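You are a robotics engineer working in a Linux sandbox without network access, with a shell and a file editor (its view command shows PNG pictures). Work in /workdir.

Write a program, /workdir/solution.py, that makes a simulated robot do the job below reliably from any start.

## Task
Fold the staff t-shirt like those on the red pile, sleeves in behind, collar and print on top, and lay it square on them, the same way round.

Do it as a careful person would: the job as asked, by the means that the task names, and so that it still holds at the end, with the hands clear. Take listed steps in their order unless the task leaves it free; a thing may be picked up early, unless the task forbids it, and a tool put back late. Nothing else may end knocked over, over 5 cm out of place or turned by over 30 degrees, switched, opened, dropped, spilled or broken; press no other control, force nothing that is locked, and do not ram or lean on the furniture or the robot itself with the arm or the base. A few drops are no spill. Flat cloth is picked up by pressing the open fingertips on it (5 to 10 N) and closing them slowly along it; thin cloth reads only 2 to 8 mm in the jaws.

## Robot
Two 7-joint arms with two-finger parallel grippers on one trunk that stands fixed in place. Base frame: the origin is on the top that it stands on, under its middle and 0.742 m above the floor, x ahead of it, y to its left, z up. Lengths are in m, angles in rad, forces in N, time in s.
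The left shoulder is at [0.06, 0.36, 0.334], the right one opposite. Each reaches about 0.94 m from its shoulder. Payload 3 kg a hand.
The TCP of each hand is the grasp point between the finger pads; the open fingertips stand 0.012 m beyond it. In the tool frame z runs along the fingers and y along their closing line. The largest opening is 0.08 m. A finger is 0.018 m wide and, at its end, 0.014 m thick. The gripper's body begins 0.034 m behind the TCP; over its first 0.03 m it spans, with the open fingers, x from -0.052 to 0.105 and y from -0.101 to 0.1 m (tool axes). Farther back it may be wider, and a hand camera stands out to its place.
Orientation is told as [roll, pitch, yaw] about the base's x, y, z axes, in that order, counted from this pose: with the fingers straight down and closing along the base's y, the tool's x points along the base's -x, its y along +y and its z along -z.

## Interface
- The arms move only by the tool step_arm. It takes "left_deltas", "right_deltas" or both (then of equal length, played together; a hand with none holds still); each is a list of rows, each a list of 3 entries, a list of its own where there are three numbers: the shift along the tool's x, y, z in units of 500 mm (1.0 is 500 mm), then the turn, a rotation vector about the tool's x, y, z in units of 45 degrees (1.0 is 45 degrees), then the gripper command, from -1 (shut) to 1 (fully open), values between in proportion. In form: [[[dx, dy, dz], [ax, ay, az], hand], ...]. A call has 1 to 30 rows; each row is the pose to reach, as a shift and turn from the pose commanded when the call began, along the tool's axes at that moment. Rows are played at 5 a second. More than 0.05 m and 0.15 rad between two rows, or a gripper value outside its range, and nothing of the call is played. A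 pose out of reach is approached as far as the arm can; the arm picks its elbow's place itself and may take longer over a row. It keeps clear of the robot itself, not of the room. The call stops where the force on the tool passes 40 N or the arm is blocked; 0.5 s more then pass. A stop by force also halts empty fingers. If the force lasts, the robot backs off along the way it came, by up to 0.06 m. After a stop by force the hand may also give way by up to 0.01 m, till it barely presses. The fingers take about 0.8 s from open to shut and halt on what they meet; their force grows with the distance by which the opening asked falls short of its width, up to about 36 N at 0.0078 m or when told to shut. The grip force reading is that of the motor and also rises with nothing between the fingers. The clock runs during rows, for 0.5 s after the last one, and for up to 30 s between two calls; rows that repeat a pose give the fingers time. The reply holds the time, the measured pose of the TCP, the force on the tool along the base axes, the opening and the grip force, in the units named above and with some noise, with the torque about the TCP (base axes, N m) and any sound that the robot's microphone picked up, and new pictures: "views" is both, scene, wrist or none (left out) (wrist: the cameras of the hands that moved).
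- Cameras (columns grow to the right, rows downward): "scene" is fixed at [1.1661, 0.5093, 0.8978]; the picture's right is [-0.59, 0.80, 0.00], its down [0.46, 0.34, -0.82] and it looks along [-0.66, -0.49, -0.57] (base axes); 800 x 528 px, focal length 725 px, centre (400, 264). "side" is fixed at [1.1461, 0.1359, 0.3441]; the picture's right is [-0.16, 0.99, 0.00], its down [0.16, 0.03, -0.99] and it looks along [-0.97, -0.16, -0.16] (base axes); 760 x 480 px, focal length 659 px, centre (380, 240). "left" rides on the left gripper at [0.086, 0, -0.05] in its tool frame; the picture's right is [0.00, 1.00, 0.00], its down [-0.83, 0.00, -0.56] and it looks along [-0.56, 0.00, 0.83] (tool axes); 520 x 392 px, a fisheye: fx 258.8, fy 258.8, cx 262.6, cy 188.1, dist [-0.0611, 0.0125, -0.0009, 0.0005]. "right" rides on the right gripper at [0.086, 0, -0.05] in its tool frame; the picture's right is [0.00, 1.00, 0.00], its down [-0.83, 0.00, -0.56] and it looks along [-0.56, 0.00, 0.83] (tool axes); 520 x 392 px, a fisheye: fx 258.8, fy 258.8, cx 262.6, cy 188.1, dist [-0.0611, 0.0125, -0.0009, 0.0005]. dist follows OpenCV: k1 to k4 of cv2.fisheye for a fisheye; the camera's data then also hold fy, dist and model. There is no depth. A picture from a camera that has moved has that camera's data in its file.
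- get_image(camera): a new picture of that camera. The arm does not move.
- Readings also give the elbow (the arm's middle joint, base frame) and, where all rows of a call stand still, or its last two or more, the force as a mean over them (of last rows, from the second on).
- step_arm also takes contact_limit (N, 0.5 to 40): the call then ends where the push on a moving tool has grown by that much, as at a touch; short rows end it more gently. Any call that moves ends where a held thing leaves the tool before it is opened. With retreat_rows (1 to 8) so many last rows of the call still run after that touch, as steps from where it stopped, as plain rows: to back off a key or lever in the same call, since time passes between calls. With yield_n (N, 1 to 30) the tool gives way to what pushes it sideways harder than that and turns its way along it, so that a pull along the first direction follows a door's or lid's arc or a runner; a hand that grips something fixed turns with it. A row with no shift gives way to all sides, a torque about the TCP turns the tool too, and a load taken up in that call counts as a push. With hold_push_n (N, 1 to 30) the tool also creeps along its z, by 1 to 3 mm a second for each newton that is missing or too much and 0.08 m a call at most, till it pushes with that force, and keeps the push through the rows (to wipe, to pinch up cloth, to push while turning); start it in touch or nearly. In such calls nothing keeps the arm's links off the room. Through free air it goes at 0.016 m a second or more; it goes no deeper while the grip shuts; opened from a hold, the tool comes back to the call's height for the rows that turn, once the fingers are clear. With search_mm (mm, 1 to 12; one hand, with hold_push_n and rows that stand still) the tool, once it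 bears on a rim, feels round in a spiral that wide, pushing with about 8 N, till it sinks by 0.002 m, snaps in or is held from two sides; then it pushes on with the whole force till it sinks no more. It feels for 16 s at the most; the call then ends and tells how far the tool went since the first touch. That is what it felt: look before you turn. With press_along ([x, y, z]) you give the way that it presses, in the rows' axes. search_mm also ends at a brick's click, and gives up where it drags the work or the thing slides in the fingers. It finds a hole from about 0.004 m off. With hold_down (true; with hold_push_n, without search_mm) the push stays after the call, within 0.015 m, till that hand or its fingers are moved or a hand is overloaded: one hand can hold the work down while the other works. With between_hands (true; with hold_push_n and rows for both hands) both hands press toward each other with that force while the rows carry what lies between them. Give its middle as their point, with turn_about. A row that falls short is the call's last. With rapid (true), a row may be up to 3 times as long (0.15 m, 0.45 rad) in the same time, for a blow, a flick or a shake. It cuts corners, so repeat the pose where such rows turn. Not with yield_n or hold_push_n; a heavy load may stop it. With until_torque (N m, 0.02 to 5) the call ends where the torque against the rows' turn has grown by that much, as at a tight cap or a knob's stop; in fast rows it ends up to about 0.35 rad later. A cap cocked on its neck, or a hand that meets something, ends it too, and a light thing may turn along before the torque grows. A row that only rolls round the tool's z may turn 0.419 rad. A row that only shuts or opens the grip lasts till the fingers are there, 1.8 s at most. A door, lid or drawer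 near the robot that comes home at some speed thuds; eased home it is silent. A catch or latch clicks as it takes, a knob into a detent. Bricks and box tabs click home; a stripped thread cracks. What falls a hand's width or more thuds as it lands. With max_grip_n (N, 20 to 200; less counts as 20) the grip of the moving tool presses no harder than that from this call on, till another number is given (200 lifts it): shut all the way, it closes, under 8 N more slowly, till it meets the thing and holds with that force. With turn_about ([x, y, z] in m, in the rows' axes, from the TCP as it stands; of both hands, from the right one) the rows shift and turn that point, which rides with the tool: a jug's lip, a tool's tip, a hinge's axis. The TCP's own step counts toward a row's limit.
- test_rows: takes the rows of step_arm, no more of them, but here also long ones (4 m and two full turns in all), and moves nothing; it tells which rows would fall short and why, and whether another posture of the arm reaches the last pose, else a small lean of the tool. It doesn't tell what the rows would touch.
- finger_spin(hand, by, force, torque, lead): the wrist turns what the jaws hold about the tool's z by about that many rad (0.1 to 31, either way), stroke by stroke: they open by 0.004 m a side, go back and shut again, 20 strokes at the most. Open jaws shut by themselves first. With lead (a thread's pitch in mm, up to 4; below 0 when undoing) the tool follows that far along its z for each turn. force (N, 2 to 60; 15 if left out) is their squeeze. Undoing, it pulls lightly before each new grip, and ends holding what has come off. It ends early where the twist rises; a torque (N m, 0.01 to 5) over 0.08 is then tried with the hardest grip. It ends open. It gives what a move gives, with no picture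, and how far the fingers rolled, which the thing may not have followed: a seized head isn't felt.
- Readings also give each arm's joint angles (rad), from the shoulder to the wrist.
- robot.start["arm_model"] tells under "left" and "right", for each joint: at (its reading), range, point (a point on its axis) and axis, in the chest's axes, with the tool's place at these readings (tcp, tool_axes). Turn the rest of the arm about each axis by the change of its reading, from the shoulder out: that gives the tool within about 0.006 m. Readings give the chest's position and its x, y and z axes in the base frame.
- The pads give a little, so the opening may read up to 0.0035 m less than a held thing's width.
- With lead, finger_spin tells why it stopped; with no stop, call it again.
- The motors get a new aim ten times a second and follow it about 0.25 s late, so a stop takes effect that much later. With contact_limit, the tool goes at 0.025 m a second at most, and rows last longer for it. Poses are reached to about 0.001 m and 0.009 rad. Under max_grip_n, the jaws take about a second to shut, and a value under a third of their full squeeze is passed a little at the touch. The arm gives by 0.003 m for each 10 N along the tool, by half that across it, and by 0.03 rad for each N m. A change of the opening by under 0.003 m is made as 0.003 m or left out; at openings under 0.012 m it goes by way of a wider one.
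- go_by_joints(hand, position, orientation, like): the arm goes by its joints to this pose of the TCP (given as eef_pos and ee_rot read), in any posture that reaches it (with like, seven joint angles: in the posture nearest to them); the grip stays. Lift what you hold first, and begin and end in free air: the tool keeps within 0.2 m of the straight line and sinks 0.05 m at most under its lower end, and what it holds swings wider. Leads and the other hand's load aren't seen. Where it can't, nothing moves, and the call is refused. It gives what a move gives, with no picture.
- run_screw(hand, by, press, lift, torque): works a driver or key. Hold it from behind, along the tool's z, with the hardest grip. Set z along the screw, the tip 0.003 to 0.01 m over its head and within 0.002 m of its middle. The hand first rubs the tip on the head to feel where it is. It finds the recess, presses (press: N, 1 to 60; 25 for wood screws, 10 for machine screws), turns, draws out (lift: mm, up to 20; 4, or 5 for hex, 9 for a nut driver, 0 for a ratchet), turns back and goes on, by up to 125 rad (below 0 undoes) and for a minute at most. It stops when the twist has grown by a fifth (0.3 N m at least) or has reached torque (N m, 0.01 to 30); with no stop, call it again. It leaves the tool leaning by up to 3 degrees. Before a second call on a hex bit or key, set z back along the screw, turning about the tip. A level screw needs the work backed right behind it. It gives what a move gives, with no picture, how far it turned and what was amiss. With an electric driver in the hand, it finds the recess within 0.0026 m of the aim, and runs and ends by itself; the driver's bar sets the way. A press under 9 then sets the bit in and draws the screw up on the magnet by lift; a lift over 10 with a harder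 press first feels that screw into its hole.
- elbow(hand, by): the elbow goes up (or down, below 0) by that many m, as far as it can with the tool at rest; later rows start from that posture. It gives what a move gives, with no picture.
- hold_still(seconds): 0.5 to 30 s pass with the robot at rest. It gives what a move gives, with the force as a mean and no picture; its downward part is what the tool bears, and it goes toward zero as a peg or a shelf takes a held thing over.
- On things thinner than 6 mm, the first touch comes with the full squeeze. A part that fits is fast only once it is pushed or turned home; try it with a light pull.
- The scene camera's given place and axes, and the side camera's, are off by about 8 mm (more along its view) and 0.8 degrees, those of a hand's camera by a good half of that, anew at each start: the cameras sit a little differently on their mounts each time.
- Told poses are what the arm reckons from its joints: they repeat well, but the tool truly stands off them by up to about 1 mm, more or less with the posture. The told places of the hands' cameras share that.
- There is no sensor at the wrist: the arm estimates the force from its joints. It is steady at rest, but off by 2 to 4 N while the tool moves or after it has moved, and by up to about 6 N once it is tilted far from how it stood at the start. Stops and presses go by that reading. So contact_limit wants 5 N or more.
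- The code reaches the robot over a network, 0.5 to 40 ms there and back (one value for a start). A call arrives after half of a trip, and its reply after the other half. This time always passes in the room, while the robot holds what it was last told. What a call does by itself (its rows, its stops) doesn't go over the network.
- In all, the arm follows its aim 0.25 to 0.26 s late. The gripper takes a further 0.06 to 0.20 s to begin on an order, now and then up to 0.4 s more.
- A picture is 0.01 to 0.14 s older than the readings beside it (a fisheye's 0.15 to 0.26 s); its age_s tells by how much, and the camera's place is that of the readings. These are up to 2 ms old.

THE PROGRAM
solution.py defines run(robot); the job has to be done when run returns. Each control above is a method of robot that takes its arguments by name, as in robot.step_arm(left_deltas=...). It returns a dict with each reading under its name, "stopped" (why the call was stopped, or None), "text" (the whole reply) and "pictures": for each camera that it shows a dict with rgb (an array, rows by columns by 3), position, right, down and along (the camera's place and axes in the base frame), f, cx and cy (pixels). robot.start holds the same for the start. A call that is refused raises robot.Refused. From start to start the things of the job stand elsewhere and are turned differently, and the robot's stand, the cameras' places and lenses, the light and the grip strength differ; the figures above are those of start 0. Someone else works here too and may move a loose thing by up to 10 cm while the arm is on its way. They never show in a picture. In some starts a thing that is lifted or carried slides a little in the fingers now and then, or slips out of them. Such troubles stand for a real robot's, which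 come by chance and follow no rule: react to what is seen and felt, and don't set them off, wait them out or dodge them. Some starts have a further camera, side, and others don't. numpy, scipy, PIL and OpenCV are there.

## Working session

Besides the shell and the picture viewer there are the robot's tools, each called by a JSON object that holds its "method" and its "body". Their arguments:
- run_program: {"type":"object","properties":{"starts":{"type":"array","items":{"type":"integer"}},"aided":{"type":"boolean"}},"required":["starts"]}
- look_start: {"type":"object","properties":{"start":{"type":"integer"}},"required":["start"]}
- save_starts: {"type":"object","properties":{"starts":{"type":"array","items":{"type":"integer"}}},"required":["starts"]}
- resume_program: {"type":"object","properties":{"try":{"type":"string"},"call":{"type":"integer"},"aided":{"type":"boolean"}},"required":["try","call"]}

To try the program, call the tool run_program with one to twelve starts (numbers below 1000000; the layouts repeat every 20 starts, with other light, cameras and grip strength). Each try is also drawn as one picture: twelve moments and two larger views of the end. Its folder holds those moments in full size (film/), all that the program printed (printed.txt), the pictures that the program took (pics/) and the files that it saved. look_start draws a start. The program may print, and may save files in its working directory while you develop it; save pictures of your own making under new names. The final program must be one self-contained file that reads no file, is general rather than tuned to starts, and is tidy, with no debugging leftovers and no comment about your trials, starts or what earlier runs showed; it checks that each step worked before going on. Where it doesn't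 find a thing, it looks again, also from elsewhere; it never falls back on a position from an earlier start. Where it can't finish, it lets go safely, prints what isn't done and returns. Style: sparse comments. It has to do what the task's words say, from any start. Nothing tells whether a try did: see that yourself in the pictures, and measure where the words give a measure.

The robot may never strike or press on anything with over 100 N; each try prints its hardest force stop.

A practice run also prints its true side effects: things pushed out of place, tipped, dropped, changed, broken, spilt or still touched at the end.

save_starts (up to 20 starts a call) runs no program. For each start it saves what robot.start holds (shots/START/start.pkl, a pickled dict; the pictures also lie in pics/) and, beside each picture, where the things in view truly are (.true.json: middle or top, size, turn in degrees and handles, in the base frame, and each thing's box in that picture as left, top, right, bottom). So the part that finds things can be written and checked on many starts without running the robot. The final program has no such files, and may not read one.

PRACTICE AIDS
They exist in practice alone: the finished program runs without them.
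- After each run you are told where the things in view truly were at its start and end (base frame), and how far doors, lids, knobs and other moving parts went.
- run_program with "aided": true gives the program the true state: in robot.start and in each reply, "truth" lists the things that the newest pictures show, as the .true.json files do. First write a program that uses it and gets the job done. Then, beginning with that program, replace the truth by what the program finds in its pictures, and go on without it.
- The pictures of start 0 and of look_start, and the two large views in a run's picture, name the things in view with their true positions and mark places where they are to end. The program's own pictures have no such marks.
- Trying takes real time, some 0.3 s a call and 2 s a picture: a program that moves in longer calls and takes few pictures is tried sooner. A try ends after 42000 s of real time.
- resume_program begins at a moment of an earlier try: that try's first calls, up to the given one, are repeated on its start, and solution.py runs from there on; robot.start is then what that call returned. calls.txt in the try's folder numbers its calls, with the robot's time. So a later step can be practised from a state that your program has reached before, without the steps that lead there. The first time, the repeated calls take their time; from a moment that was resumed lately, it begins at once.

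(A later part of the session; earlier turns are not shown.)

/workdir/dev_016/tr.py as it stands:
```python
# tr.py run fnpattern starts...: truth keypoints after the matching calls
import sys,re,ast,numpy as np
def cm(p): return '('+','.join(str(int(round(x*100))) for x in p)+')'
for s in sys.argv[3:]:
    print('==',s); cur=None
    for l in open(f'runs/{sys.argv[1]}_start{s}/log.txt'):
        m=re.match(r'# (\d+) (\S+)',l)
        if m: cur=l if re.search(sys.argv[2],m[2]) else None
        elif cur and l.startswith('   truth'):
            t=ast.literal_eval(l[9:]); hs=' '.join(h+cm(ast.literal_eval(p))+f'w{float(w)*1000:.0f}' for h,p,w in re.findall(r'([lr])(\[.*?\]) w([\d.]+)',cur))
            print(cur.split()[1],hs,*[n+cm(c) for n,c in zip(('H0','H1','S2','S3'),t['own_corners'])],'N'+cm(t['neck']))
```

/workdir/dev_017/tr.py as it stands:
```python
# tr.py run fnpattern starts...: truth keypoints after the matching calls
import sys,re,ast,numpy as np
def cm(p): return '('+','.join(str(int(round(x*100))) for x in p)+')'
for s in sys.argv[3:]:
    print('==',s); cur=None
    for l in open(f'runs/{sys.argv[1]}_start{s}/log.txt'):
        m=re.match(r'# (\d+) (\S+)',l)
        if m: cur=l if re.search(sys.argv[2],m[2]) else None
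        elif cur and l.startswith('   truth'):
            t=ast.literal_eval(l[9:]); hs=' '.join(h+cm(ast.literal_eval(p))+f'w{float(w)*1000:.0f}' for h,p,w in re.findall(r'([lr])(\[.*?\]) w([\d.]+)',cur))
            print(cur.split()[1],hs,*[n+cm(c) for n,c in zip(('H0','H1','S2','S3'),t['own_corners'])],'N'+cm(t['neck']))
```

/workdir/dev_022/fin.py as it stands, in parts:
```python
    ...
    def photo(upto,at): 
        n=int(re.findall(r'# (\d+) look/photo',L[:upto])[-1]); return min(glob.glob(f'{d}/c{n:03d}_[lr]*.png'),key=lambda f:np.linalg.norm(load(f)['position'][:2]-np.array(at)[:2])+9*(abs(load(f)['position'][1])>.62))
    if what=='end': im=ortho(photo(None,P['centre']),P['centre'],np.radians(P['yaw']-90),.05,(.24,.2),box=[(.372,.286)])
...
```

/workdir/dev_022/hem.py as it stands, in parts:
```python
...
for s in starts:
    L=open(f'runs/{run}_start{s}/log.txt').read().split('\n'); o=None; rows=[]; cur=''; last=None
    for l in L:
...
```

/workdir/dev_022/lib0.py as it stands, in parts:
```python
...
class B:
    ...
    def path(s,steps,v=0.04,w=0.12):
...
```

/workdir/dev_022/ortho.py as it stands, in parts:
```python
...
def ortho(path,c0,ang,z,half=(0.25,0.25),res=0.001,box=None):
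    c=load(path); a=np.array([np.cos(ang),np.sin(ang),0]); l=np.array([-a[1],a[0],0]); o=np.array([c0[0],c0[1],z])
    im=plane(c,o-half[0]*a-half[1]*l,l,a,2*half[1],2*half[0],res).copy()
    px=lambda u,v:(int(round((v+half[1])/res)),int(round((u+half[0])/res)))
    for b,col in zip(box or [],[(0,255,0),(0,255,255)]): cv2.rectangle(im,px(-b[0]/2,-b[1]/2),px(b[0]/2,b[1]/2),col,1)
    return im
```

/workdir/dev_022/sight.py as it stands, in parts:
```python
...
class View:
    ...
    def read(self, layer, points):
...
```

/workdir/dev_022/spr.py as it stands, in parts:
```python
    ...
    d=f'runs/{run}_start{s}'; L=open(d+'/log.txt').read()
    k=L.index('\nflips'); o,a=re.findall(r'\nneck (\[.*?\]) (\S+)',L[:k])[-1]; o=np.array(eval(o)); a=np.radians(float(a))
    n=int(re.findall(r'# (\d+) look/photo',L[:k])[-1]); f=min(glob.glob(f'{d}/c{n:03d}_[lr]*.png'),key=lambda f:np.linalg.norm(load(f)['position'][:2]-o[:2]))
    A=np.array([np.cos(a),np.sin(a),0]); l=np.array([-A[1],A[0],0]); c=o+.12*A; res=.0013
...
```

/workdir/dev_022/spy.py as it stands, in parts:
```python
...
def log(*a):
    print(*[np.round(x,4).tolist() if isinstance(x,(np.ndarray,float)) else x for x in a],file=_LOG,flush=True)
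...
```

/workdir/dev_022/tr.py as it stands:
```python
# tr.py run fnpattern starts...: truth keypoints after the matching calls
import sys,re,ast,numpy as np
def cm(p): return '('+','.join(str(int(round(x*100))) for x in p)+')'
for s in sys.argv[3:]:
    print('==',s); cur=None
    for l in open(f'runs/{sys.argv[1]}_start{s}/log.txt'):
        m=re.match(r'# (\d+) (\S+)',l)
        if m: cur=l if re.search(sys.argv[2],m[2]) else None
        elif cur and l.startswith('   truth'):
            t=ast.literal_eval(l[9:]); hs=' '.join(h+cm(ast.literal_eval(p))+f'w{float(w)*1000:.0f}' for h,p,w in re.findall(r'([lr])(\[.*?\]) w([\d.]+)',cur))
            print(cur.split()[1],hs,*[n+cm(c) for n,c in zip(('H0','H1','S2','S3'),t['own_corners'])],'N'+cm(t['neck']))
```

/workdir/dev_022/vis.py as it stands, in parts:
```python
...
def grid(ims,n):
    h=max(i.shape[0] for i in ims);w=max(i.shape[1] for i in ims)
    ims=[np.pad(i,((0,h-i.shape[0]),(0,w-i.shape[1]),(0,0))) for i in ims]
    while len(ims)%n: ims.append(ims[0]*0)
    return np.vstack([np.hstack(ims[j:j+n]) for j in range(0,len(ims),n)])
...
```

```bash
cd /workdir && python3 dev/spr.py 022 && python3 dev/st.py 022 'halve' 21 39 29 20 35 24 30
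```

```text
== 21 1 {'t': 0.005, 'lean': 0.35, 'pat': False, 'force': 'sticks out'}
32  l(13.2,21.6,68.6) r(13.2,-17.0,68.7) H0(15.0,-16.9,10.2) H1(11.1,23.0,17.5) S2(11.2,27.5,59.2) S3(9.8,-18.6,54.2) N(10.3,1.3,61.2)
33  l(2.2,21.6,66.8) r(2.3,-17.1,66.9) H0(0.2,-15.7,7.9) H1(-3.7,25.7,15.8) S2(3.9,24.8,56.8) S3(-3.5,-19.7,53.5) N(-2.1,1.3,60.0)
34  l(29.2,21.6,43.8) r(29.3,-17.2,44.0) H0(12.5,-13.9,3.9) H1(26.5,24.7,-0.2) S2(31.5,24.0,33.9) S3(23.8,-20.4,30.5) N(25.5,1.2,37.0)
35  l(29.2,21.6,43.8) r(29.3,-17.2,43.9) H0(12.5,-13.9,3.9) H1(26.5,24.8,-0.2) S2(30.6,24.1,33.6) S3(23.2,-20.8,30.7) N(25.0,1.2,37.0)
36  l(5.7,19.5,2.2) r(5.8,-19.6,7.2) H0(12.5,-13.9,3.9) H1(23.9,24.8,-0.1) S2(12.5,20.2,1.1) S3(13.6,-17.3,4.0) N(0.5,-1.4,0.7)
37  l(5.7,19.0,2.2) r(5.7,-19.0,7.1) H0(12.5,-13.9,3.9) H1(23.9,24.8,0.0) S2(12.6,20.3,1.1) S3(13.6,-17.3,4.0) N(-0.8,-1.9,-0.2)
== 39 19 {'t': 0.005, 'lean': 0.35, 'pat': False, 'force': 'sticks out'}
34  l(13.4,21.9,68.1) r(13.2,-17.1,68.4) H0(18.9,-17.7,10.0) H1(10.5,25.3,16.9) S2(10.8,26.3,56.3) S3(9.6,-18.5,55.0) N(8.4,-2.6,52.8)
35  l(2.4,21.9,66.3) r(2.2,-17.2,66.4) H0(4.6,-16.7,7.3) H1(-2.7,26.0,14.9) S2(-0.7,26.5,54.6) S3(-2.1,-20.0,53.5) N(-4.4,-2.4,51.3)
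36  l(29.4,21.8,43.1) r(29.1,-17.2,43.4) H0(10.1,-15.6,-0.4) H1(22.8,26.2,0.6) S2(27.1,26.4,31.2) S3(25.5,-20.6,30.6) N(23.1,-2.4,28.0)
37  l(29.4,21.8,43.1) r(29.1,-17.2,43.4) H0(10.1,-15.6,-0.4) H1(22.8,26.2,0.6) S2(26.3,26.3,31.3) S3(24.8,-19.9,30.5) N(22.4,-2.7,28.3)
38  l(5.5,19.5,1.6) r(5.7,-19.5,6.7) H0(9.6,-15.7,-0.4) H1(22.7,26.6,0.4) S2(11.1,21.2,-0.5) S3(13.1,-21.4,3.4) N(8.2,-5.1,-0.4)
39  l(5.6,19.0,1.7) r(5.7,-19.0,6.7) H0(9.6,-15.7,-0.4) H1(22.7,26.6,0.4) S2(11.2,21.5,-0.5) S3(13.1,-21.4,3.4) N(8.2,-5.1,-0.4)
== 29 9 {'t': 0.002, 'lean': 0.15, 'pat': False}
34  l(13.3,21.8,68.3) r(13.0,-17.6,68.4) H0(15.8,-23.8,8.2) H1(17.7,17.5,7.0) S2(16.4,24.5,53.3) S3(9.8,-16.2,53.0) N(9.7,0.8,63.2)
35  l(2.3,21.8,66.5) r(2.0,-17.6,66.6) H0(8.2,-24.4,6.2) H1(6.8,20.1,4.8) S2(5.5,24.3,52.3) S3(-2.7,-19.2,51.6) N(-2.1,0.8,62.4)
36  l(29.3,21.7,43.4) r(29.1,-17.6,43.6) H0(6.1,-23.1,1.3) H1(6.6,20.3,0.6) S2(32.6,25.0,29.3) S3(24.1,-17.6,28.6) N(25.0,0.8,39.5)
37  l(29.3,21.7,43.4) r(29.1,-17.6,43.6) H0(6.1,-23.1,1.3) H1(6.6,20.3,0.6) S2(32.4,24.5,29.1) S3(24.3,-18.1,28.6) N(24.9,0.8,39.6)
38  l(6.0,17.8,1.9) r(6.1,-21.5,6.8) H0(6.0,-23.2,1.4) H1(8.9,20.4,0.4) S2(15.5,22.1,2.0) S3(14.7,-21.9,1.3) N(1.5,-3.7,0.5)
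39  l(6.0,17.1,1.9) r(6.1,-20.9,6.8) H0(6.2,-23.4,1.2) H1(8.8,20.3,0.4) S2(15.6,22.1,1.9) S3(14.7,-21.9,1.2) N(-0.4,-3.8,-0.4)
== 20 0 {'t': 0.002, 'lean': 0.15, 'pat': True}
31  l(13.0,21.7,68.4) r(13.4,-17.4,68.4) H0(11.9,-22.0,7.9) H1(16.9,20.5,7.9) S2(12.1,22.8,51.9) S3(12.1,-15.4,52.3) N(9.1,2.2,66.0)
32  l(2.1,21.8,66.6) r(2.4,-17.3,66.6) H0(7.1,-22.5,5.6) H1(9.2,23.6,5.8) S2(-1.7,23.0,50.5) S3(0.1,-17.3,50.1) N(-2.4,2.2,64.7)
33  l(2.1,21.8,66.6) H0(3.6,-22.6,5.5) H1(5.5,23.4,5.5) S2(-1.7,22.9,50.5) S3(0.1,-17.3,50.1) N(-2.4,2.1,64.7)
34  l(29.1,21.7,43.6) r(29.4,-17.2,43.5) H0(3.8,-21.5,3.8) H1(6.0,23.5,0.1) S2(25.3,23.2,27.5) S3(27.3,-17.8,27.0) N(24.5,2.2,41.7)
35  l(29.1,21.7,43.6) r(29.3,-17.3,43.5) H0(3.8,-21.5,3.8) H1(6.0,23.5,0.1) S2(25.1,22.9,27.5) S3(27.0,-17.2,27.0) N(24.5,2.2,41.5)
36  l(4.3,19.3,2.0) r(4.3,-19.7,6.8) H0(3.5,-21.5,3.7) H1(6.2,23.6,-0.2) S2(12.1,23.9,0.8) S3(16.1,-19.6,4.1) N(-0.4,-0.2,2.9)
37  l(4.2,18.8,2.1) r(4.4,-19.3,6.8) H0(3.5,-21.4,3.8) H1(5.9,23.1,-0.1) S2(12.1,23.7,0.8) S3(16.2,-19.7,4.1) N(0.2,-0.4,1.2)
== 35 15 {'t': 0.005, 'lean': 0.35, 'pat': False}
32  l(13.3,21.7,69.1) r(13.2,-17.2,69.0) H0(14.3,-23.5,11.1) H1(17.2,20.6,8.7) S2(12.8,26.3,53.1) S3(10.5,-21.0,56.7) N(10.3,3.3,62.1)
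33  l(2.3,21.7,67.2) r(2.2,-17.2,67.2) H0(5.9,-24.5,8.8) H1(8.4,22.0,6.3) S2(-0.1,27.0,51.7) S3(0.4,-22.8,55.8) N(-2.3,3.3,61.1)
34  l(2.3,21.7,67.2) H0(4.8,-24.5,8.7) H1(5.8,22.0,6.2) S2(-0.5,26.6,51.6) S3(-0.2,-22.6,55.8) N(-2.4,3.3,61.2)
35  l(29.2,21.8,44.2) r(29.2,-17.3,44.1) H0(4.7,-24.5,5.0) H1(6.6,21.9,0.1) S2(25.9,26.6,28.5) S3(26.4,-22.6,32.7) N(24.5,3.3,38.4)
36  l(29.2,21.7,44.2) r(29.2,-17.3,44.1) H0(4.7,-24.5,5.0) H1(6.6,21.9,0.1) S2(26.5,26.6,28.5) S3(27.1,-22.7,32.7) N(24.5,3.4,38.3)
37  l(6.4,18.6,2.6) r(6.3,-20.4,7.4) H0(4.3,-24.4,4.1) H1(6.5,22.1,0.1) S2(13.8,21.1,0.4) S3(13.8,-25.2,4.9) N(1.9,-0.1,2.7)
38  l(6.4,18.1,2.6) r(6.2,-20.0,7.4) H0(4.3,-24.4,4.0) H1(6.5,21.8,0.1) S2(13.7,21.0,0.4) S3(13.8,-25.2,4.9) N(2.0,-0.7,2.4)
== 24 4 {'t': 0.002, 'lean': 0.15, 'pat': True}
31  l(13.3,21.7,68.2) r(13.0,-17.0,68.3) H0(15.8,-26.1,12.2) H1(15.8,18.6,7.0) S2(14.2,25.0,51.7) S3(9.3,-20.5,56.1) N(10.5,3.8,61.3)
32  l(2.2,21.6,66.3) r(2.1,-17.1,66.3) H0(7.4,-25.8,9.6) H1(9.2,18.4,4.6) S2(1.4,27.0,50.3) S3(-0.5,-22.2,53.5) N(-1.4,3.6,59.8)
33  l(29.3,21.7,43.3) r(29.2,-17.0,43.5) H0(4.7,-25.2,3.7) H1(6.7,18.6,-0.3) S2(29.5,26.3,27.1) S3(26.6,-23.0,31.3) N(25.6,3.6,36.8)
34  l(29.3,21.7,43.3) r(29.1,-17.1,43.4) H0(4.7,-25.2,3.7) H1(6.7,18.6,-0.3) S2(28.8,26.4,27.1) S3(26.7,-23.2,31.3) N(25.5,3.6,36.8)
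35  l(5.8,16.0,1.8) r(6.0,-23.0,6.6) H0(4.7,-25.2,3.5) H1(8.5,19.0,-0.5) S2(13.1,16.0,-0.1) S3(17.5,-26.3,4.5) N(3.6,-2.7,1.3)
36  l(6.0,15.5,1.6) r(6.0,-22.5,6.6) H0(4.7,-25.2,3.5) H1(8.4,18.8,-0.4) S2(13.1,15.9,-0.1) S3(17.5,-26.3,4.5) N(3.4,-3.1,0.2)
== 30 10 {'t': 0.005, 'lean': 0.35, 'pat': False, 'force': 'sticks out'}
31  l(13.4,21.7,68.2) r(13.1,-17.4,68.1) H0(17.6,-26.1,10.0) H1(19.1,13.3,7.0) S2(10.7,24.6,52.0) S3(12.5,-20.8,53.9) N(9.1,1.8,65.3)
32  l(2.3,21.6,66.3) r(2.3,-17.3,66.1) H0(14.1,-22.8,7.3) H1(9.7,18.7,4.5) S2(1.8,27.0,50.6) S3(1.5,-19.4,50.4) N(-2.4,1.7,64.2)
33  l(29.3,21.7,43.3) r(29.3,-17.2,43.1) H0(7.8,-23.8,3.4) H1(6.4,18.1,0.2) S2(31.0,26.3,27.8) S3(28.8,-19.2,27.4) N(24.5,1.8,41.2)
34  l(29.2,21.6,43.3) r(29.3,-17.2,43.1) H0(7.8,-23.8,3.4) H1(6.4,18.1,0.2) S2(30.4,26.4,27.6) S3(28.7,-19.2,27.5) N(24.5,1.8,41.1)
35  l(6.1,15.5,1.8) r(6.2,-23.5,6.4) H0(7.8,-23.7,3.3) H1(9.0,18.3,-0.3) S2(18.4,20.2,-0.6) S3(19.1,-25.3,4.1) N(1.4,-4.6,1.8)
36  l(6.1,14.9,1.7) r(6.2,-23.0,6.3) H0(7.8,-23.7,3.3) H1(8.9,18.1,-0.2) S2(18.2,20.2,-0.6) S3(19.2,-25.2,4.0) N(1.2,-5.6,0.1)
```

View /workdir/v/a.jpg

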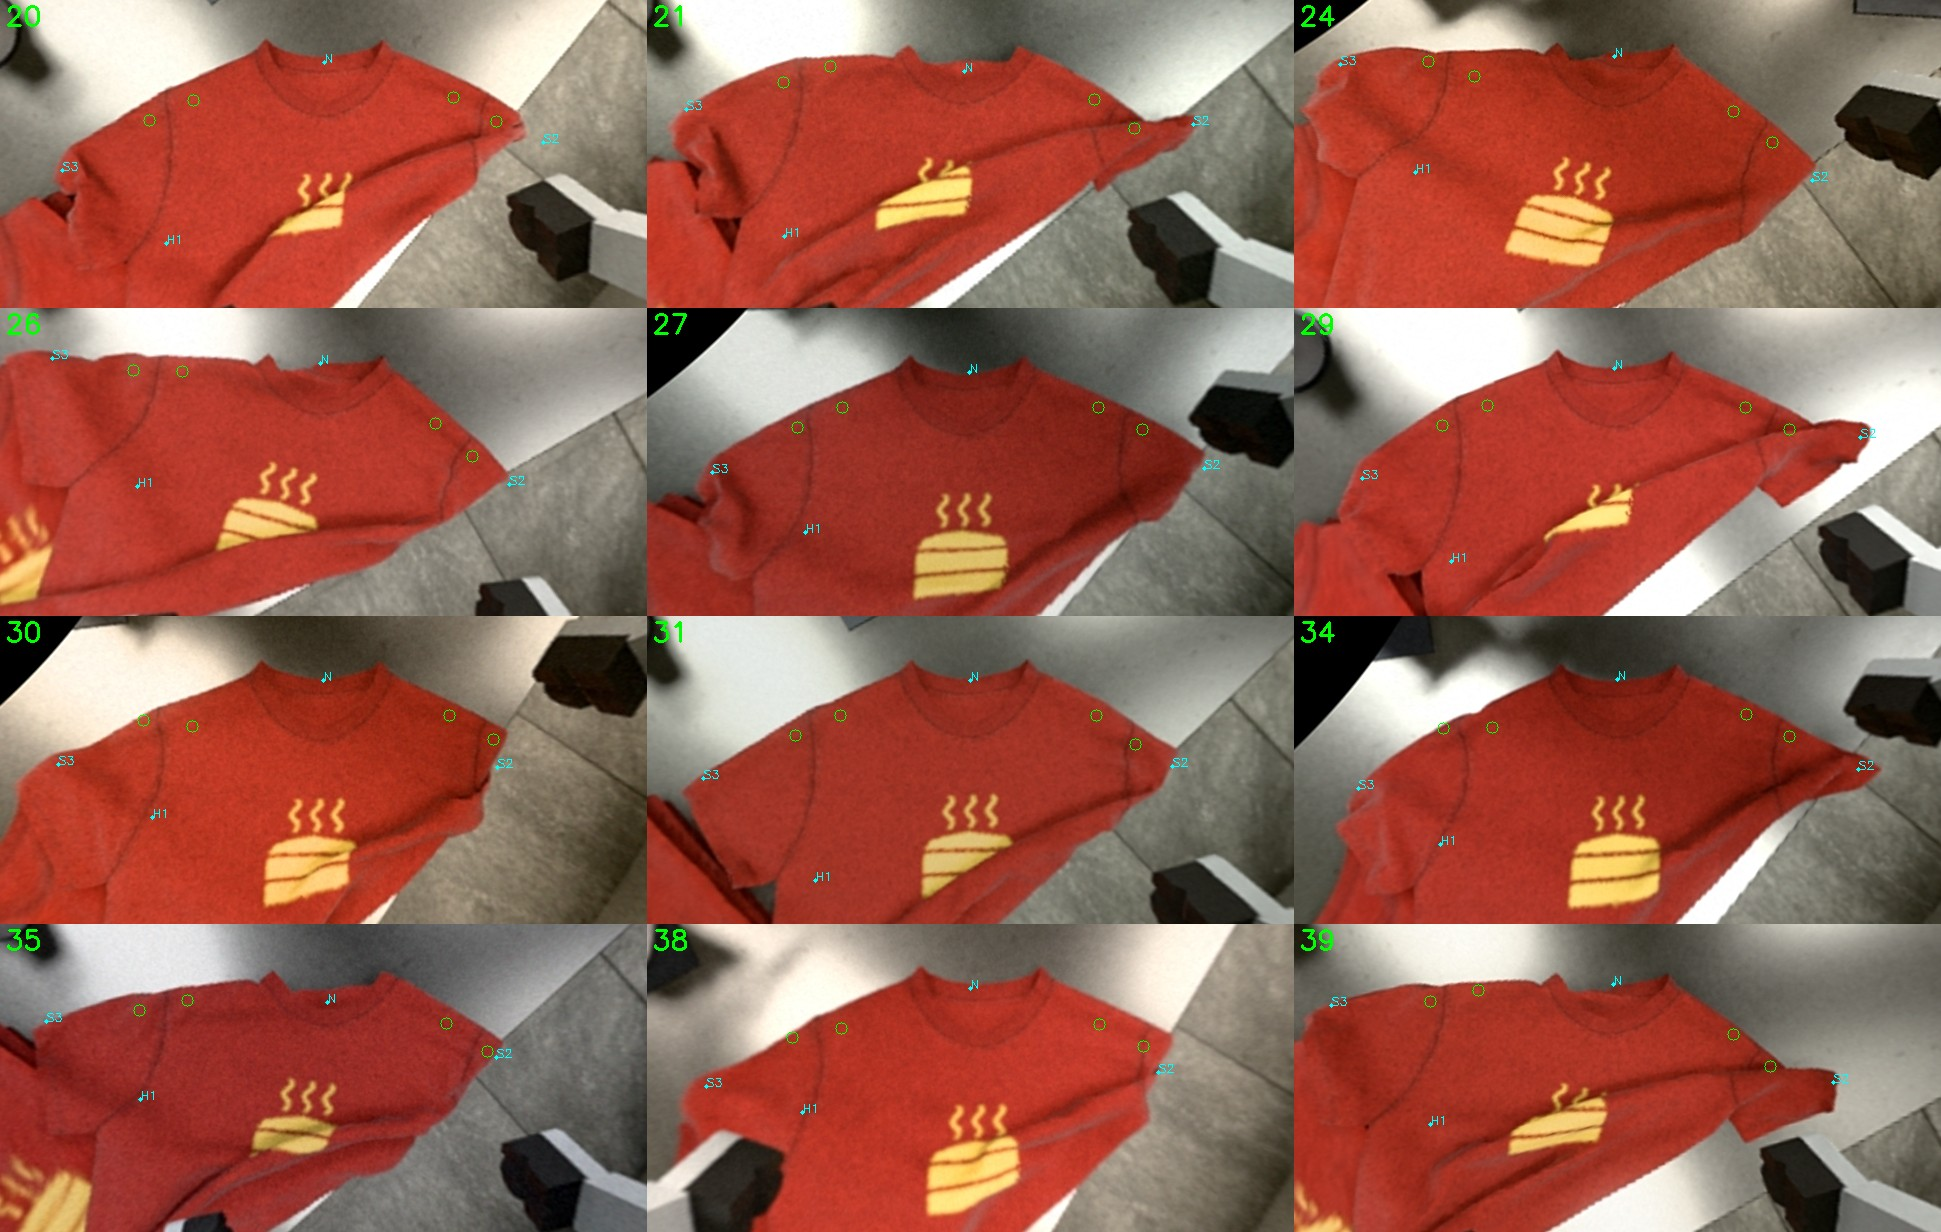

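```bash
cd /workdir && python3 dev/tr.py 022 'spread' 20 21 24 26 27 29 30 31 34 35 38 39 | awk '/^==/{print; c=0; next} {c++; if (c<=3) print}' ; sed -n '/def spread/,/def look_at_collar/p' dev_017/job.py | grep -n 'taut\|sleeve =' ; grep -n '^DIAG' dev_017/job.py dev_016/job.py; grep -h '^collar' runs/017_start*/log.txt | tr '\n' ' '
```

```text
== 20
17 l(24,52,31)w5 r(14,-11,66)w4 H0(14,-14,65) H1(13,-1,25) S2(25,54,30) S3(8,-9,18) N(18,25,12)
18 l(51,53,4)w5 r(40,-10,38)w4 H0(40,-14,38) H1(36,2,1) S2(52,54,4) S3(20,-2,0) N(29,31,0)
19 r(53,-16,8)w4 H0(53,-19,7) H1(36,3,0) S2(52,54,4) S3(21,-2,1) N(29,32,0)
== 21
17 l(26,50,31)w5 r(10,-11,66)w3 H0(9,-15,64) H1(10,-1,26) S2(27,52,30) S3(6,-9,18) N(18,24,13)
18 l(26,51,31)w5 H0(9,-15,64) H1(13,-2,26) S2(27,52,30) S3(12,-8,17) N(21,24,13)
19 l(53,49,4)w5 r(36,-13,39)w3 H0(35,-17,37) H1(38,-2,0) S2(53,50,3) S3(17,-3,0) N(33,27,0)
== 24
17 l(12,13,30)w5 r(29,-49,65)w3 H0(29,-52,67) H1(28,-40,24) S2(12,14,32) S3(30,-46,14) N(20,-13,10)
18 l(12,13,30)w5 H0(29,-52,67) H1(27,-40,24) S2(12,14,32) S3(26,-46,14) N(19,-14,10)
19 l(36,25,3)w5 r(52,-38,38)w3 H0(53,-40,40) H1(39,-30,4) S2(36,26,5) S3(26,-40,0) N(23,-5,0)
== 26
17 l(22,55,30)w4 r(16,-9,66)w5 H0(17,-13,67) H1(17,0,23) S2(22,55,29) S3(12,-7,15) N(18,27,10)
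18 l(22,55,30)w4 H0(17,-13,67) H1(17,0,23) S2(22,55,29) S3(11,-4,15) N(19,27,10)
19 l(48,57,3)w4 r(42,-7,38)w5 H0(43,-10,40) H1(35,7,3) S2(48,58,2) S3(16,1,3) N(26,34,0)
== 27
17 l(12,13,30)w4 r(35,-48,65)w3 H0(36,-51,66) H1(29,-40,24) S2(12,14,31) S3(28,-49,16) N(20,-14,10)
18 l(35,26,4)w4 r(57,-34,38)w3 H0(58,-37,39) H1(44,-26,0) S2(35,27,4) S3(35,-38,0) N(26,-3,0)
19 r(76,-28,8)w3 H0(77,-32,9) H1(45,-25,1) S2(35,27,4) S3(37,-37,0) N(26,-3,0)
== 29
17 l(26,50,31)w4 r(10,-12,66)w3 H0(9,-14,62) H1(9,2,30) S2(27,52,30) S3(4,-9,17) N(17,25,11)
18 l(26,51,31)w4 H0(9,-14,62) H1(11,-2,23) S2(27,52,30) S3(8,-7,16) N(19,24,11)
19 l(53,49,4)w4 r(36,-13,38)w3 H0(35,-16,35) H1(35,-2,0) S2(54,50,3) S3(19,-4,0) N(29,30,0)
== 30
17 l(13,13,30)w5 r(30,-49,65)w3 H0(31,-52,62) H1(29,-39,22) S2(13,14,30) S3(32,-47,16) N(22,-12,11)
18 l(37,25,3)w5 r(53,-37,38)w3 H0(55,-40,35) H1(38,-28,2) S2(36,26,2) S3(30,-39,0) N(25,-4,0)
19 r(74,-32,8)w3 H0(75,-35,5) H1(41,-26,4) S2(36,26,2) S3(33,-38,2) N(26,-4,0)
== 31
17 l(24,52,31)w4 r(14,-11,66)w3 H0(14,-14,69) H1(13,3,26) S2(24,51,30) S3(10,-7,16) N(17,28,11)
18 l(51,53,4)w4 r(40,-10,39)w3 H0(40,-13,42) H1(46,2,0) S2(51,52,3) S3(21,-1,0) N(28,34,0)
19 r(55,-16,9)w3 H0(55,-18,12) H1(41,4,0) S2(51,52,3) S3(22,-1,0) N(28,34,0)
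== 34
17 l(12,14,30)w5 r(29,-48,65)w3 H0(29,-51,66) H1(28,-39,24) S2(12,15,30) S3(30,-46,15) N(21,-12,10)
18 l(36,26,3)w5 r(52,-37,38)w3 H0(53,-40,39) H1(38,-30,4) S2(36,26,2) S3(28,-39,0) N(22,-3,0)
19 r(74,-32,8)w3 H0(74,-35,9) H1(41,-29,4) S2(36,26,2) S3(32,-38,0) N(23,-3,0)
== 35
17 l(25,52,31)w4 r(13,-11,66)w3 H0(13,-13,66) H1(13,-1,23) S2(25,53,30) S3(8,-9,17) N(18,26,12)
18 l(25,52,31)w4 H0(13,-13,66) H1(15,-2,23) S2(25,53,30) S3(10,-9,17) N(20,26,12)
19 l(51,53,4)w4 r(40,-11,39)w3 H0(40,-13,39) H1(32,4,0) S2(51,54,3) S3(17,-2,0) N(33,30,0)
== 38
18 l(28,24,31)w5 r(22,-40,66)w2 H0(22,-44,64) H1(28,-30,20) S2(28,25,30) S3(25,-37,17) N(26,-4,12)
19 l(28,24,31)w5 H0(22,-44,64) H1(26,-30,20) S2(28,25,30) S3(23,-37,17) N(25,-4,12)
20 l(54,26,4)w5 r(49,-38,39)w2 H0(48,-41,37) H1(36,-23,0) S2(54,27,3) S3(28,-31,0) N(34,4,0)
== 39
17 l(28,53,30)w5 r(12,-10,65)w3 H0(11,-13,64) H1(12,1,25) S2(29,53,30) S3(6,-7,17) N(20,27,12)
18 l(28,53,30)w5 H0(11,-13,64) H1(14,0,25) S2(29,53,30) S3(11,-8,17) N(23,26,12)
19 l(55,51,3)w5 r(38,-11,38)w3 H0(37,-15,38) H1(38,1,1) S2(55,52,3) S3(17,-1,0) N(33,31,0)
4:        sleeve = run(0.17, 0.25, 0.04 + 0.03 * (pile_gap(self.pile, run(0.17, 0.25)) < 0.04))
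15:        def taut(p, slope=0.5):
18:        self.go(*self.route(hold(run(0.05, 0.27, 0.58), run(0.05, -0.39, 0.64)), taut(run(-0.09, 0.2, 0.31))), **FAST)
20:        steps = self.route(taut(run(-0.11, 0.2, 0.235)), taut(sleeve))
dev_017/job.py:7:DIAGONAL = 0.732
dev_016/job.py:7:DIAGONAL = 0.732
collar 1.7129 collar 1.7969 collar 1.6331 collar 1.5816 collar 0.7053 collar 0.6355 collar 0.5824 collar 0.6164 collar 0.9342 collar 0.7828 collar 0.7145 collar 0.6953 collar 0.6838 collar 0.7162 collar 0.5613 collar 0.5066 collar 1.604 collar 1.6392 collar 0.7982 collar 0.7798 collar 1.5964 collar 1.6528 collar 1.8559 collar 1.9396 
```

```bash
cd /workdir && cat > dev/zoom.py <<'E'
# zoom.py run starts: close rectified view of the collar at the first look -> v/a.jpg
import sys,re,ast,glob; sys.path.insert(0,'dev')
from vis import *; from ortho import ortho; from pick import *
run=sys.argv[1]; ims=[]
for s in sys.argv[2:]:
    d=f'runs/{run}_start{s}'; L=open(d+'/log.txt').read()
    k=L.index('\nneck'); o,a=re.findall(r'\nneck (\[.*?\]) (\S+)',L)[0]; o=np.array(eval(o)); a=np.radians(float(a))
    n=int(re.findall(r'# (\d+) look/photo',L[:k])[-1]); f=f'{d}/c{n:03d}_right.png'
    A=np.array([np.cos(a),np.sin(a),0]); l=np.array([-A[1],A[0],0]); c=o+.09*A-.04*l; res=.0008
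    im=ortho(f,c,a,o[2]+.004,(.16,.38),res)
    g=im[...,0].astype('f'); g=np.clip(128+4*(g-cv2.GaussianBlur(g,(0,0),25)),0,255).astype('uint8'); im=np.dstack([g,np.minimum(g,im[...,1]*1.5).astype('uint8'),im[...,2]]).copy()
    cv2.putText(im,s,(5,25),0,.9,(0,255,0),2); ims.append(im)
cv2.imwrite('v/a.jpg',grid(ims,2)[...,::-1],[1,90])
E
python3 dev/zoom.py 022 20 21 24 26 30 35
```

```text
(no output)
```

View /workdir/v/a.jpg

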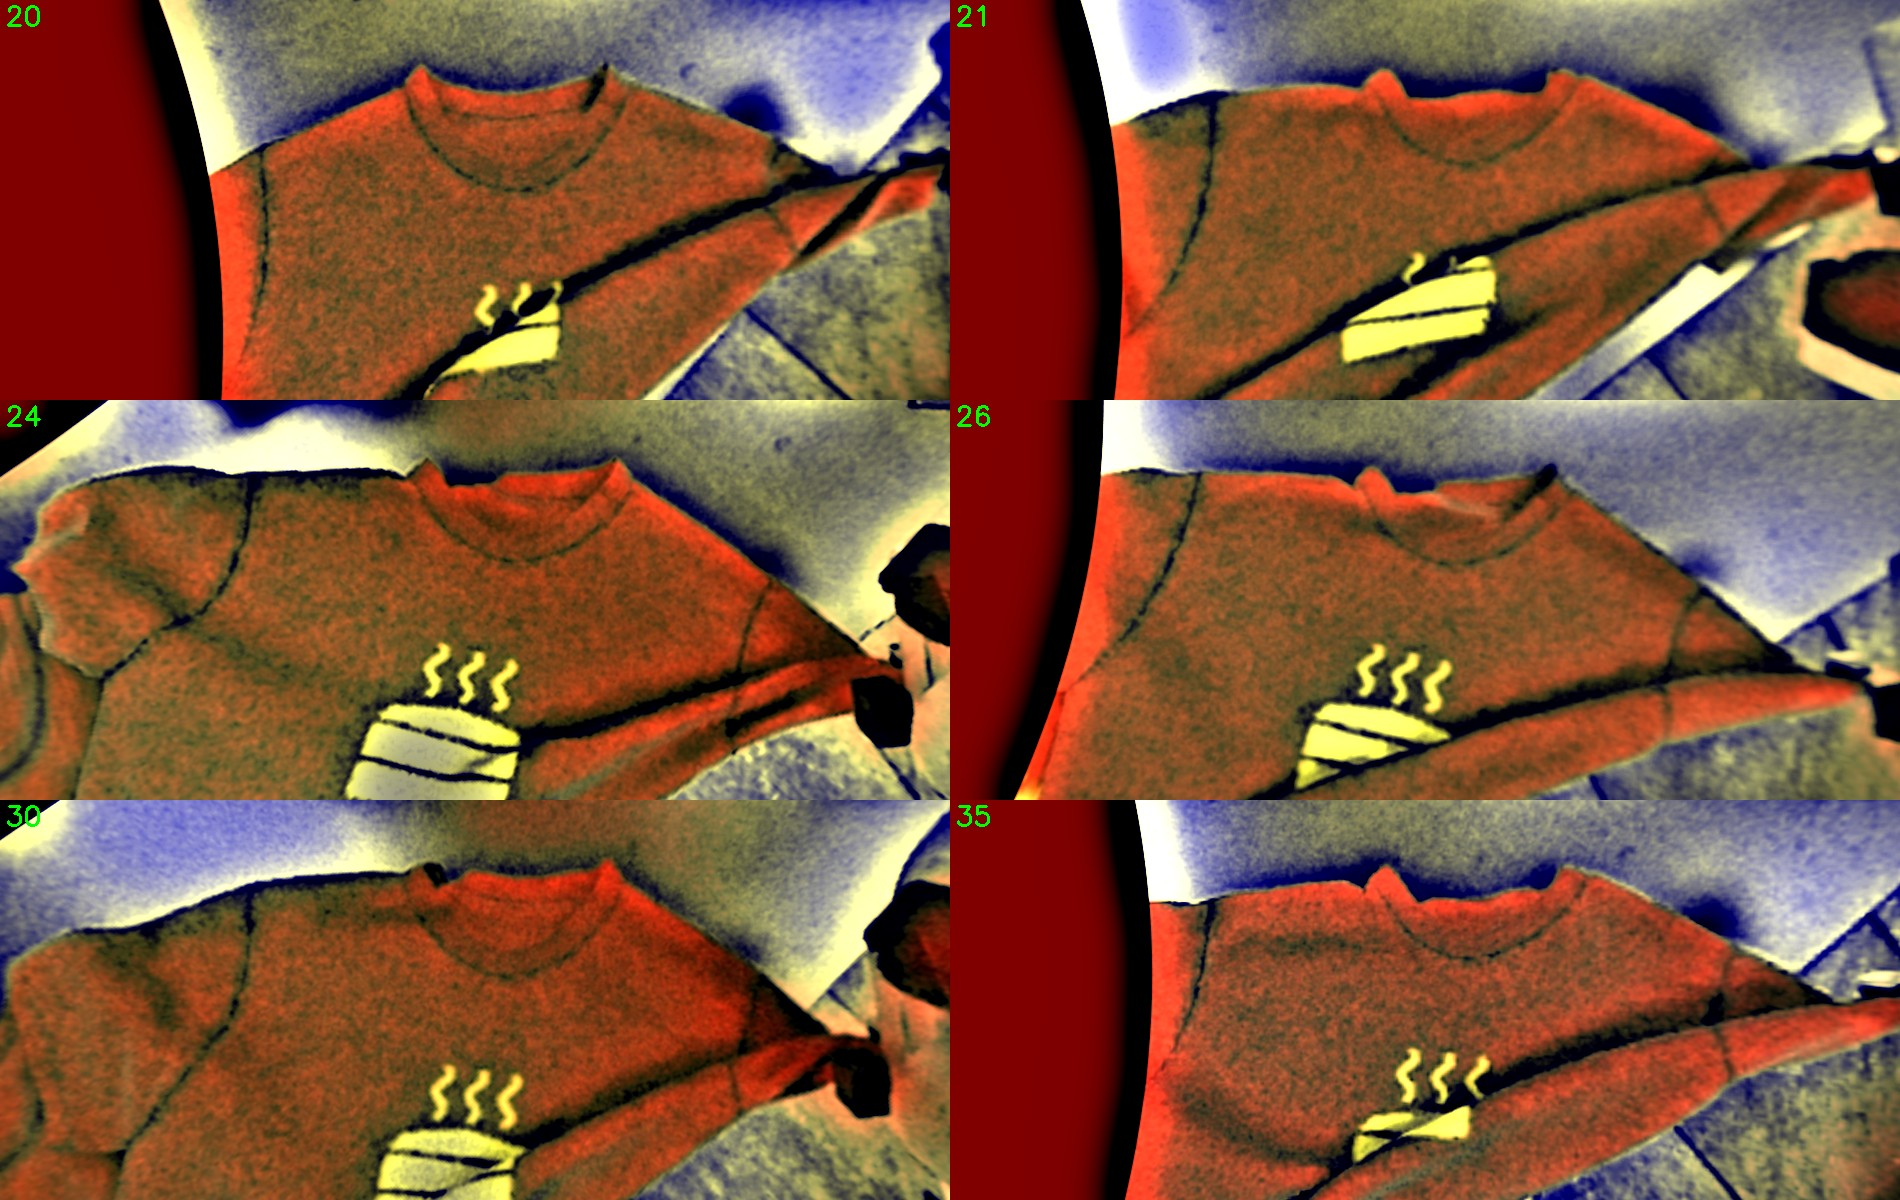

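```bash
cd /workdir && for s in 21 24 30 38; do grep -v 'truth\|state' runs/022_start$s/log.txt | grep -n 'fold_shirt/spread\|look/photo\|hand_over\|^span' | tail -9 | cut -c1-150; echo; done; python3 dev/tr.py 022 'spread|hand_over|take_diagonal' 24 30 38 | cut -c1-150; cat dev/mont.py
```

```text
79:# 52 take_diagonal/hand_over t 149.8 l[0.379, 0.241, 0.437] w0.0037 r[0.381, -0.237, 0.842] w0.0019 ['scene']  
80:# 53 take_diagonal/hand_over t 151.1 l[0.379, 0.241, 0.436] w0.0796   
89:span 0.7476
91:# 61 fold_shirt/spread t 174.5 l[0.264, 0.506, 0.307] w0.0043 r[0.1, -0.111, 0.657] w0.0016   
93:# 63 fold_shirt/spread t 178.9 l[0.528, 0.487, 0.037] w0.0043 r[0.363, -0.132, 0.387] w0.0016 ['scene']  
94:# 64 fold_shirt/spread t 181.9 r[0.467, -0.193, 0.086] w0.0016   
95:# 65 fold_shirt/spread t 183.2 r[0.467, -0.193, 0.087] w0.08   
96:# 66 look/photograph t 186.2 r[0.33, 0.213, 0.385] w0.08 ['scene', 'right']  
102:# 69 look/photograph t 195.1 l[0.4, 0.237, 0.373] w0.08 r[0.361, -0.689, 0.363] w0.08 ['scene', 'right', 'left']  

103:# 71 take_diagonal/hand_over t 222.0 l[0.382, 0.256, 0.425] w0.0023 r[0.382, -0.259, 0.852] w0.0033 ['scene']  
104:# 72 take_diagonal/hand_over t 223.5 l[0.382, 0.256, 0.424] w0.0799   
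114:span 0.731
116:# 81 fold_shirt/spread t 249.1 l[0.123, 0.13, 0.304] w0.004 r[0.286, -0.49, 0.65] w0.003   
119:# 84 fold_shirt/spread t 255.1 l[0.361, 0.244, 0.034] w0.004 r[0.524, -0.377, 0.378] w0.003 ['scene']  
120:# 85 fold_shirt/spread t 258.5 r[0.66, -0.368, 0.078] w0.003   
121:# 86 fold_shirt/spread t 260.0 r[0.66, -0.368, 0.076] w0.0799   
122:# 87 look/photograph t 263.2 r[0.355, -0.006, 0.364] w0.0799 ['scene', 'right']  
128:# 90 look/photograph t 270.6 l[0.364, 0.688, 0.362] w0.0799 r[0.355, -0.006, 0.364] w0.0799 ['scene', 'right', 'left']  

99:span 0.6978
100:# 69 take_diagonal/hand_over t 192.7 l[0.382, 0.25, 0.429] w0.0032 r[0.386, -0.247, 0.845] w0.0034 ['scene']  
101:# 70 take_diagonal/hand_over t 194.1 l[0.382, 0.25, 0.428] w0.0796   
111:span 0.7278
113:# 79 fold_shirt/spread t 218.8 l[0.132, 0.132, 0.3] w0.0042 r[0.302, -0.489, 0.651] w0.0034   
116:# 82 fold_shirt/spread t 223.9 l[0.37, 0.246, 0.029] w0.0042 r[0.537, -0.375, 0.378] w0.0034 ['scene']  
117:# 83 fold_shirt/spread t 227.7 r[0.745, -0.325, 0.076] w0.0034   
118:# 84 fold_shirt/spread t 229.0 r[0.744, -0.325, 0.076] w0.08   
119:# 85 look/photograph t 232.2 r[0.368, -0.005, 0.364] w0.08 ['scene', 'right']  

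102:span 0.7087
103:# 71 take_diagonal/hand_over t 206.6 l[0.38, 0.253, 0.428] w0.0028 r[0.38, -0.249, 0.848] w0.0024 ['scene']  
104:# 72 take_diagonal/hand_over t 208.1 l[0.379, 0.252, 0.428] w0.0801   
114:span 0.7362
116:# 81 fold_shirt/spread t 234.1 l[0.277, 0.238, 0.306] w0.0038 r[0.221, -0.4, 0.653] w0.0024   
118:# 83 fold_shirt/spread t 237.7 l[0.541, 0.264, 0.037] w0.0038 r[0.484, -0.375, 0.382] w0.0024 ['scene']  
119:# 84 fold_shirt/spread t 241.5 r[0.699, -0.401, 0.082] w0.0024   
120:# 85 fold_shirt/spread t 243.0 r[0.698, -0.401, 0.081] w0.0801   
121:# 86 look/photograph t 246.2 r[0.441, 0.044, 0.365] w0.0801 ['scene', 'right']  

== 24
11 l(38,0,104)w5 H0(46,4,30) H1(37,-6,52) S2(36,0,104) S3(35,-7,41) N(36,6,74)
15 r(46,6,33)w80 H0(46,5,30) H1(38,-5,52) S2(36,0,104) S3(37,-7,40) N(36,6,74)
16 r(46,6,33)w3 H0(46,5,29) H1(38,-5,52) S2(36,0,104) S3(37,-7,40) N(36,6,74)
17 l(12,13,30)w5 r(29,-49,65)w3 H0(29,-52,67) H1(28,-40,24) S2(12,14,32) S3(30,-46,14) N(20,-13,10)
18 l(12,13,30)w5 H0(29,-52,67) H1(27,-40,24) S2(12,14,32) S3(26,-46,14) N(19,-14,10)
19 l(36,25,3)w5 r(52,-38,38)w3 H0(53,-40,40) H1(39,-30,4) S2(36,26,5) S3(26,-40,0) N(23,-5,0)
20 r(66,-36,8)w3 H0(67,-39,9) H1(39,-29,4) S2(36,26,5) S3(26,-40,0) N(23,-5,0)
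21 r(66,-36,8)w80 H0(63,-40,9) H1(39,-29,4) S2(36,26,5) S3(26,-40,0) N(23,-5,0)
64 l(38,0,72)w3 H0(46,4,0) H1(33,1,5) S2(36,2,46) S3(32,-5,25) N(36,1,60)
65 l(38,0,104)w3 H0(43,0,32) H1(49,-5,39) S2(44,-4,80) S3(48,-10,60) N(38,-3,93)
69 r(40,0,31)w80 H0(43,0,32) H1(48,-5,39) S2(44,-4,80) S3(46,-10,59) N(37,-3,93)
70 r(40,0,31)w3 H0(41,-1,32) H1(48,-6,39) S2(44,-4,80) S3(46,-10,59) N(37,-2,93)
71 l(38,26,42)w2 r(38,-26,85)w3 H0(41,-25,83) H1(34,-32,48) S2(37,8,21) S3(44,-15,35) N(40,18,39)
72 l(38,26,42)w80 H0(41,-25,84) H1(44,-27,47) S2(41,-28,13) S3(42,-21,31) N(25,-26,20)
75 r(38,0,103)w3 H0(38,3,100) H1(46,1,66) S2(38,6,30) S3(32,2,48) N(45,0,36)
79 l(38,0,31)w80 H0(38,3,100) H1(46,1,66) S2(34,1,30) S3(30,-2,48) N(42,-4,36)
80 l(38,0,31)w4 H0(38,3,100) H1(46,1,66) S2(35,-1,30) S3(30,-1,48) N(41,-2,36)
81 l(12,13,30)w4 r(29,-49,65)w3 H0(29,-44,64) H1(22,-20,39) S2(10,14,28) S3(18,-41,13) N(17,-7,13)
82 l(12,13,30)w4 H0(29,-44,64) H1(24,-20,38) S2(10,14,28) S3(20,-39,12) N(19,-7,13)
83 r(29,-49,65)w3 H0(29,-44,64) H1(24,-20,38) S2(10,14,28) S3(22,-39,12) N(19,-7,13)
84 l(36,24,3)w4 r(52,-38,38)w3 H0(53,-33,36) H1(46,-10,11) S2(33,25,1) S3(24,-32,0) N(26,2,0)
85 r(66,-37,8)w3 H0(69,-33,7) H1(53,-7,0) S2(33,25,1) S3(24,-32,0) N(26,2,0)
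86 r(66,-37,8)w80 H0(70,-32,6) H1(53,-7,0) S2(33,25,1) S3(24,-32,0) N(26,2,0)
== 30
11 l(38,0,104)w5 H0(47,1,32) H1(41,-4,53) S2(38,-1,104) S3(38,-4,42) N(38,8,76)
15 r(46,4,34)w80 H0(45,6,32) H1(41,-2,53) S2(38,-1,104) S3(38,-3,42) N(37,8,76)
16 r(46,4,34)w3 H0(45,7,32) H1(41,-3,53) S2(38,-1,104) S3(38,-3,42) N(37,8,76)
17 l(13,13,30)w5 r(30,-49,65)w3 H0(31,-52,62) H1(29,-39,22) S2(13,14,30) S3(32,-47,16) N(22,-12,11)
18 l(37,25,3)w5 r(53,-37,38)w3 H0(55,-40,35) H1(38,-28,2) S2(36,26,2) S3(30,-39,0) N(25,-4,0)
19 r(74,-32,8)w3 H0(75,-35,5) H1(41,-26,4) S2(36,26,2) S3(33,-38,2) N(26,-4,0)
20 r(74,-32,8)w80 H0(78,-35,6) H1(41,-26,4) S2(36,26,2) S3(33,-38,2) N(26,-4,0)
63 l(38,0,104)w4 H0(49,7,34) H1(40,6,41) S2(36,-1,80) S3(46,-8,60) N(37,-4,95)
67 r(47,4,34)w80 H0(50,6,33) H1(40,6,41) S2(36,-1,80) S3(45,-8,60) N(37,-4,95)
68 r(47,4,34)w3 H0(47,4,33) H1(40,6,41) S2(36,-1,80) S3(45,-8,60) N(37,-4,95)
69 l(38,25,43)w3 r(39,-25,84)w3 H0(39,-26,84) H1(38,-32,50) S2(40,12,21) S3(36,-19,33) N(36,18,35)
70 l(38,25,43)w80 H0(39,-26,84) H1(35,-31,51) S2(46,-35,13) S3(35,-35,33) N(33,-33,19)
73 r(39,0,104)w3 H0(39,0,104) H1(45,0,68) S2(43,3,29) S3(37,-2,48) N(34,7,34)
77 l(38,4,31)w80 H0(39,0,104) H1(44,0,68) S2(40,0,29) S3(36,-4,48) N(32,3,34)
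78 l(38,4,31)w4 H0(39,0,104) H1(44,0,68) S2(40,1,29) S3(37,-4,48) N(34,2,34)
79 l(13,13,30)w4 r(30,-49,65)w3 H0(30,-50,65) H1(26,-45,30) S2(14,4,15) S3(21,-28,19) N(13,8,27)
80 l(13,13,30)w4 H0(30,-50,65) H1(28,-44,30) S2(16,5,15) S3(23,-27,18) N(13,8,27)
81 r(30,-49,65)w3 H0(31,-50,65) H1(29,-44,30) S2(16,5,15) S3(23,-27,18) N(13,8,27)
82 l(37,25,3)w4 r(54,-38,38)w3 H0(54,-38,38) H1(47,-34,4) S2(26,12,-1) S3(36,-18,-1) N(36,19,1)
83 r(74,-32,8)w3 H0(75,-34,8) H1(49,-32,4) S2(26,13,-1) S3(37,-18,-1) N(36,19,1)
84 r(74,-32,8)w80 H0(79,-32,-1) H1(49,-32,4) S2(26,13,-1) S3(37,-18,-1) N(36,19,1)
== 38
12 l(38,0,104)w5 H0(43,-5,32) H1(37,0,54) S2(37,-1,104) S3(35,2,43) N(48,4,76)
16 r(47,0,35)w80 H0(47,2,33) H1(38,-2,54) S2(37,-1,104) S3(35,-1,43) N(45,7,76)
17 r(47,0,35)w2 H0(46,2,32) H1(38,-2,54) S2(37,-1,104) S3(35,-1,43) N(44,7,76)
18 l(28,24,31)w5 r(22,-40,66)w2 H0(22,-44,64) H1(28,-30,20) S2(28,25,30) S3(25,-37,17) N(26,-4,12)
19 l(28,24,31)w5 H0(22,-44,64) H1(26,-30,20) S2(28,25,30) S3(23,-37,17) N(25,-4,12)
20 l(54,26,4)w5 r(49,-38,39)w2 H0(48,-41,37) H1(36,-23,0) S2(54,27,3) S3(28,-31,0) N(34,4,0)
21 r(70,-40,9)w2 H0(69,-43,7) H1(38,-23,2) S2(54,27,3) S3(29,-32,3) N(34,4,0)
22 r(70,-40,9)w80 H0(68,-42,0) H1(38,-23,2) S2(54,27,3) S3(29,-32,3) N(34,4,0)
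65 l(38,0,104)w3 H0(43,12,34) H1(43,8,40) S2(38,6,79) S3(43,-4,60) N(37,-6,95)
69 r(44,1,33)w80 H0(44,9,33) H1(42,5,40) S2(38,5,78) S3(42,-6,60) N(37,-6,95)
70 r(44,1,33)w2 H0(44,10,33) H1(42,6,40) S2(38,6,79) S3(43,-5,60) N(37,-6,95)
71 l(38,25,43)w3 r(38,-25,85)w2 H0(39,-28,74) H1(36,-31,49) S2(38,9,21) S3(33,-12,56) N(35,18,38)
72 l(38,25,43)w80 H0(38,-27,74) H1(34,-29,49) S2(33,-26,13) S3(39,-15,28) N(44,-28,18)
75 r(38,0,103)w2 H0(41,-1,96) H1(39,-3,68) S2(34,0,31) S3(39,12,45) N(43,6,35)
79 l(39,-2,30)w80 H0(40,-1,96) H1(35,-2,68) S2(31,2,31) S3(44,9,45) N(42,1,35)
80 l(39,-2,30)w4 H0(40,-1,96) H1(36,-3,68) S2(32,1,31) S3(43,10,45) N(41,2,35)
81 l(28,24,31)w4 r(22,-40,65)w2 H0(21,-40,54) H1(18,-35,28) S2(24,9,12) S3(19,-11,19) N(25,18,29)
82 r(22,-40,65)w2 H0(22,-40,54) H1(21,-35,28) S2(26,9,12) S3(19,-11,19) N(25,18,29)
83 l(54,26,4)w4 r(48,-38,38)w2 H0(48,-37,27) H1(39,-30,4) S2(36,13,1) S3(38,-8,0) N(51,20,2)
84 r(70,-40,8)w2 H0(67,-40,1) H1(43,-31,4) S2(37,13,1) S3(38,-8,0) N(52,20,2)
85 r(70,-40,8)w80 H0(66,-39,0) H1(43,-31,4) S2(37,13,1) S3(38,-8,0) N(52,20,2)
import sys; sys.path.insert(0,'/workdir/dev')
from vis import *
import os
if os.path.exists("/workdir/v/a.jpg"): os.remove("/workdir/v/a.jpg")
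# usage: mont.py ncols height files...
n=int(sys.argv[1]);H=int(sys.argv[2]);ims=[]
for f in [f for f in sys.argv[3:] if os.path.exists(f)]:
    im=cv2.imread(f); im=cv2.resize(im,(im.shape[1]*H//im.shape[0],H),interpolation=cv2.INTER_AREA if H<im.shape[0] else cv2.INTER_CUBIC)
    p=f.split('/'); cv2.putText(im,p[1].split('_')[-1][5:]+' '+p[-1][:-4] if len(p)>2 else f,(4,14),0,0.5,(0,255,0),1); ims.append(im)
cv2.imwrite('/workdir/v/a.jpg',grid(ims,n),[1,90])
```

```bash
cd /workdir && python3 dev/mont.py 4 392 runs/022_start21/c066_right.png runs/022_start24/c087_right.png runs/022_start30/c085_right.png runs/022_start38/c086_right.png runs/022_start21/c058_left.png runs/022_start24/c078_left.png runs/022_start30/c076_left.png runs/022_start38/c078_left.png  runs/022_start21/c069_left.png runs/022_start24/c090_right.png runs/022_start24/c076_left.png runs/022_start24/c077_left.png
```

```text
(no output)
```

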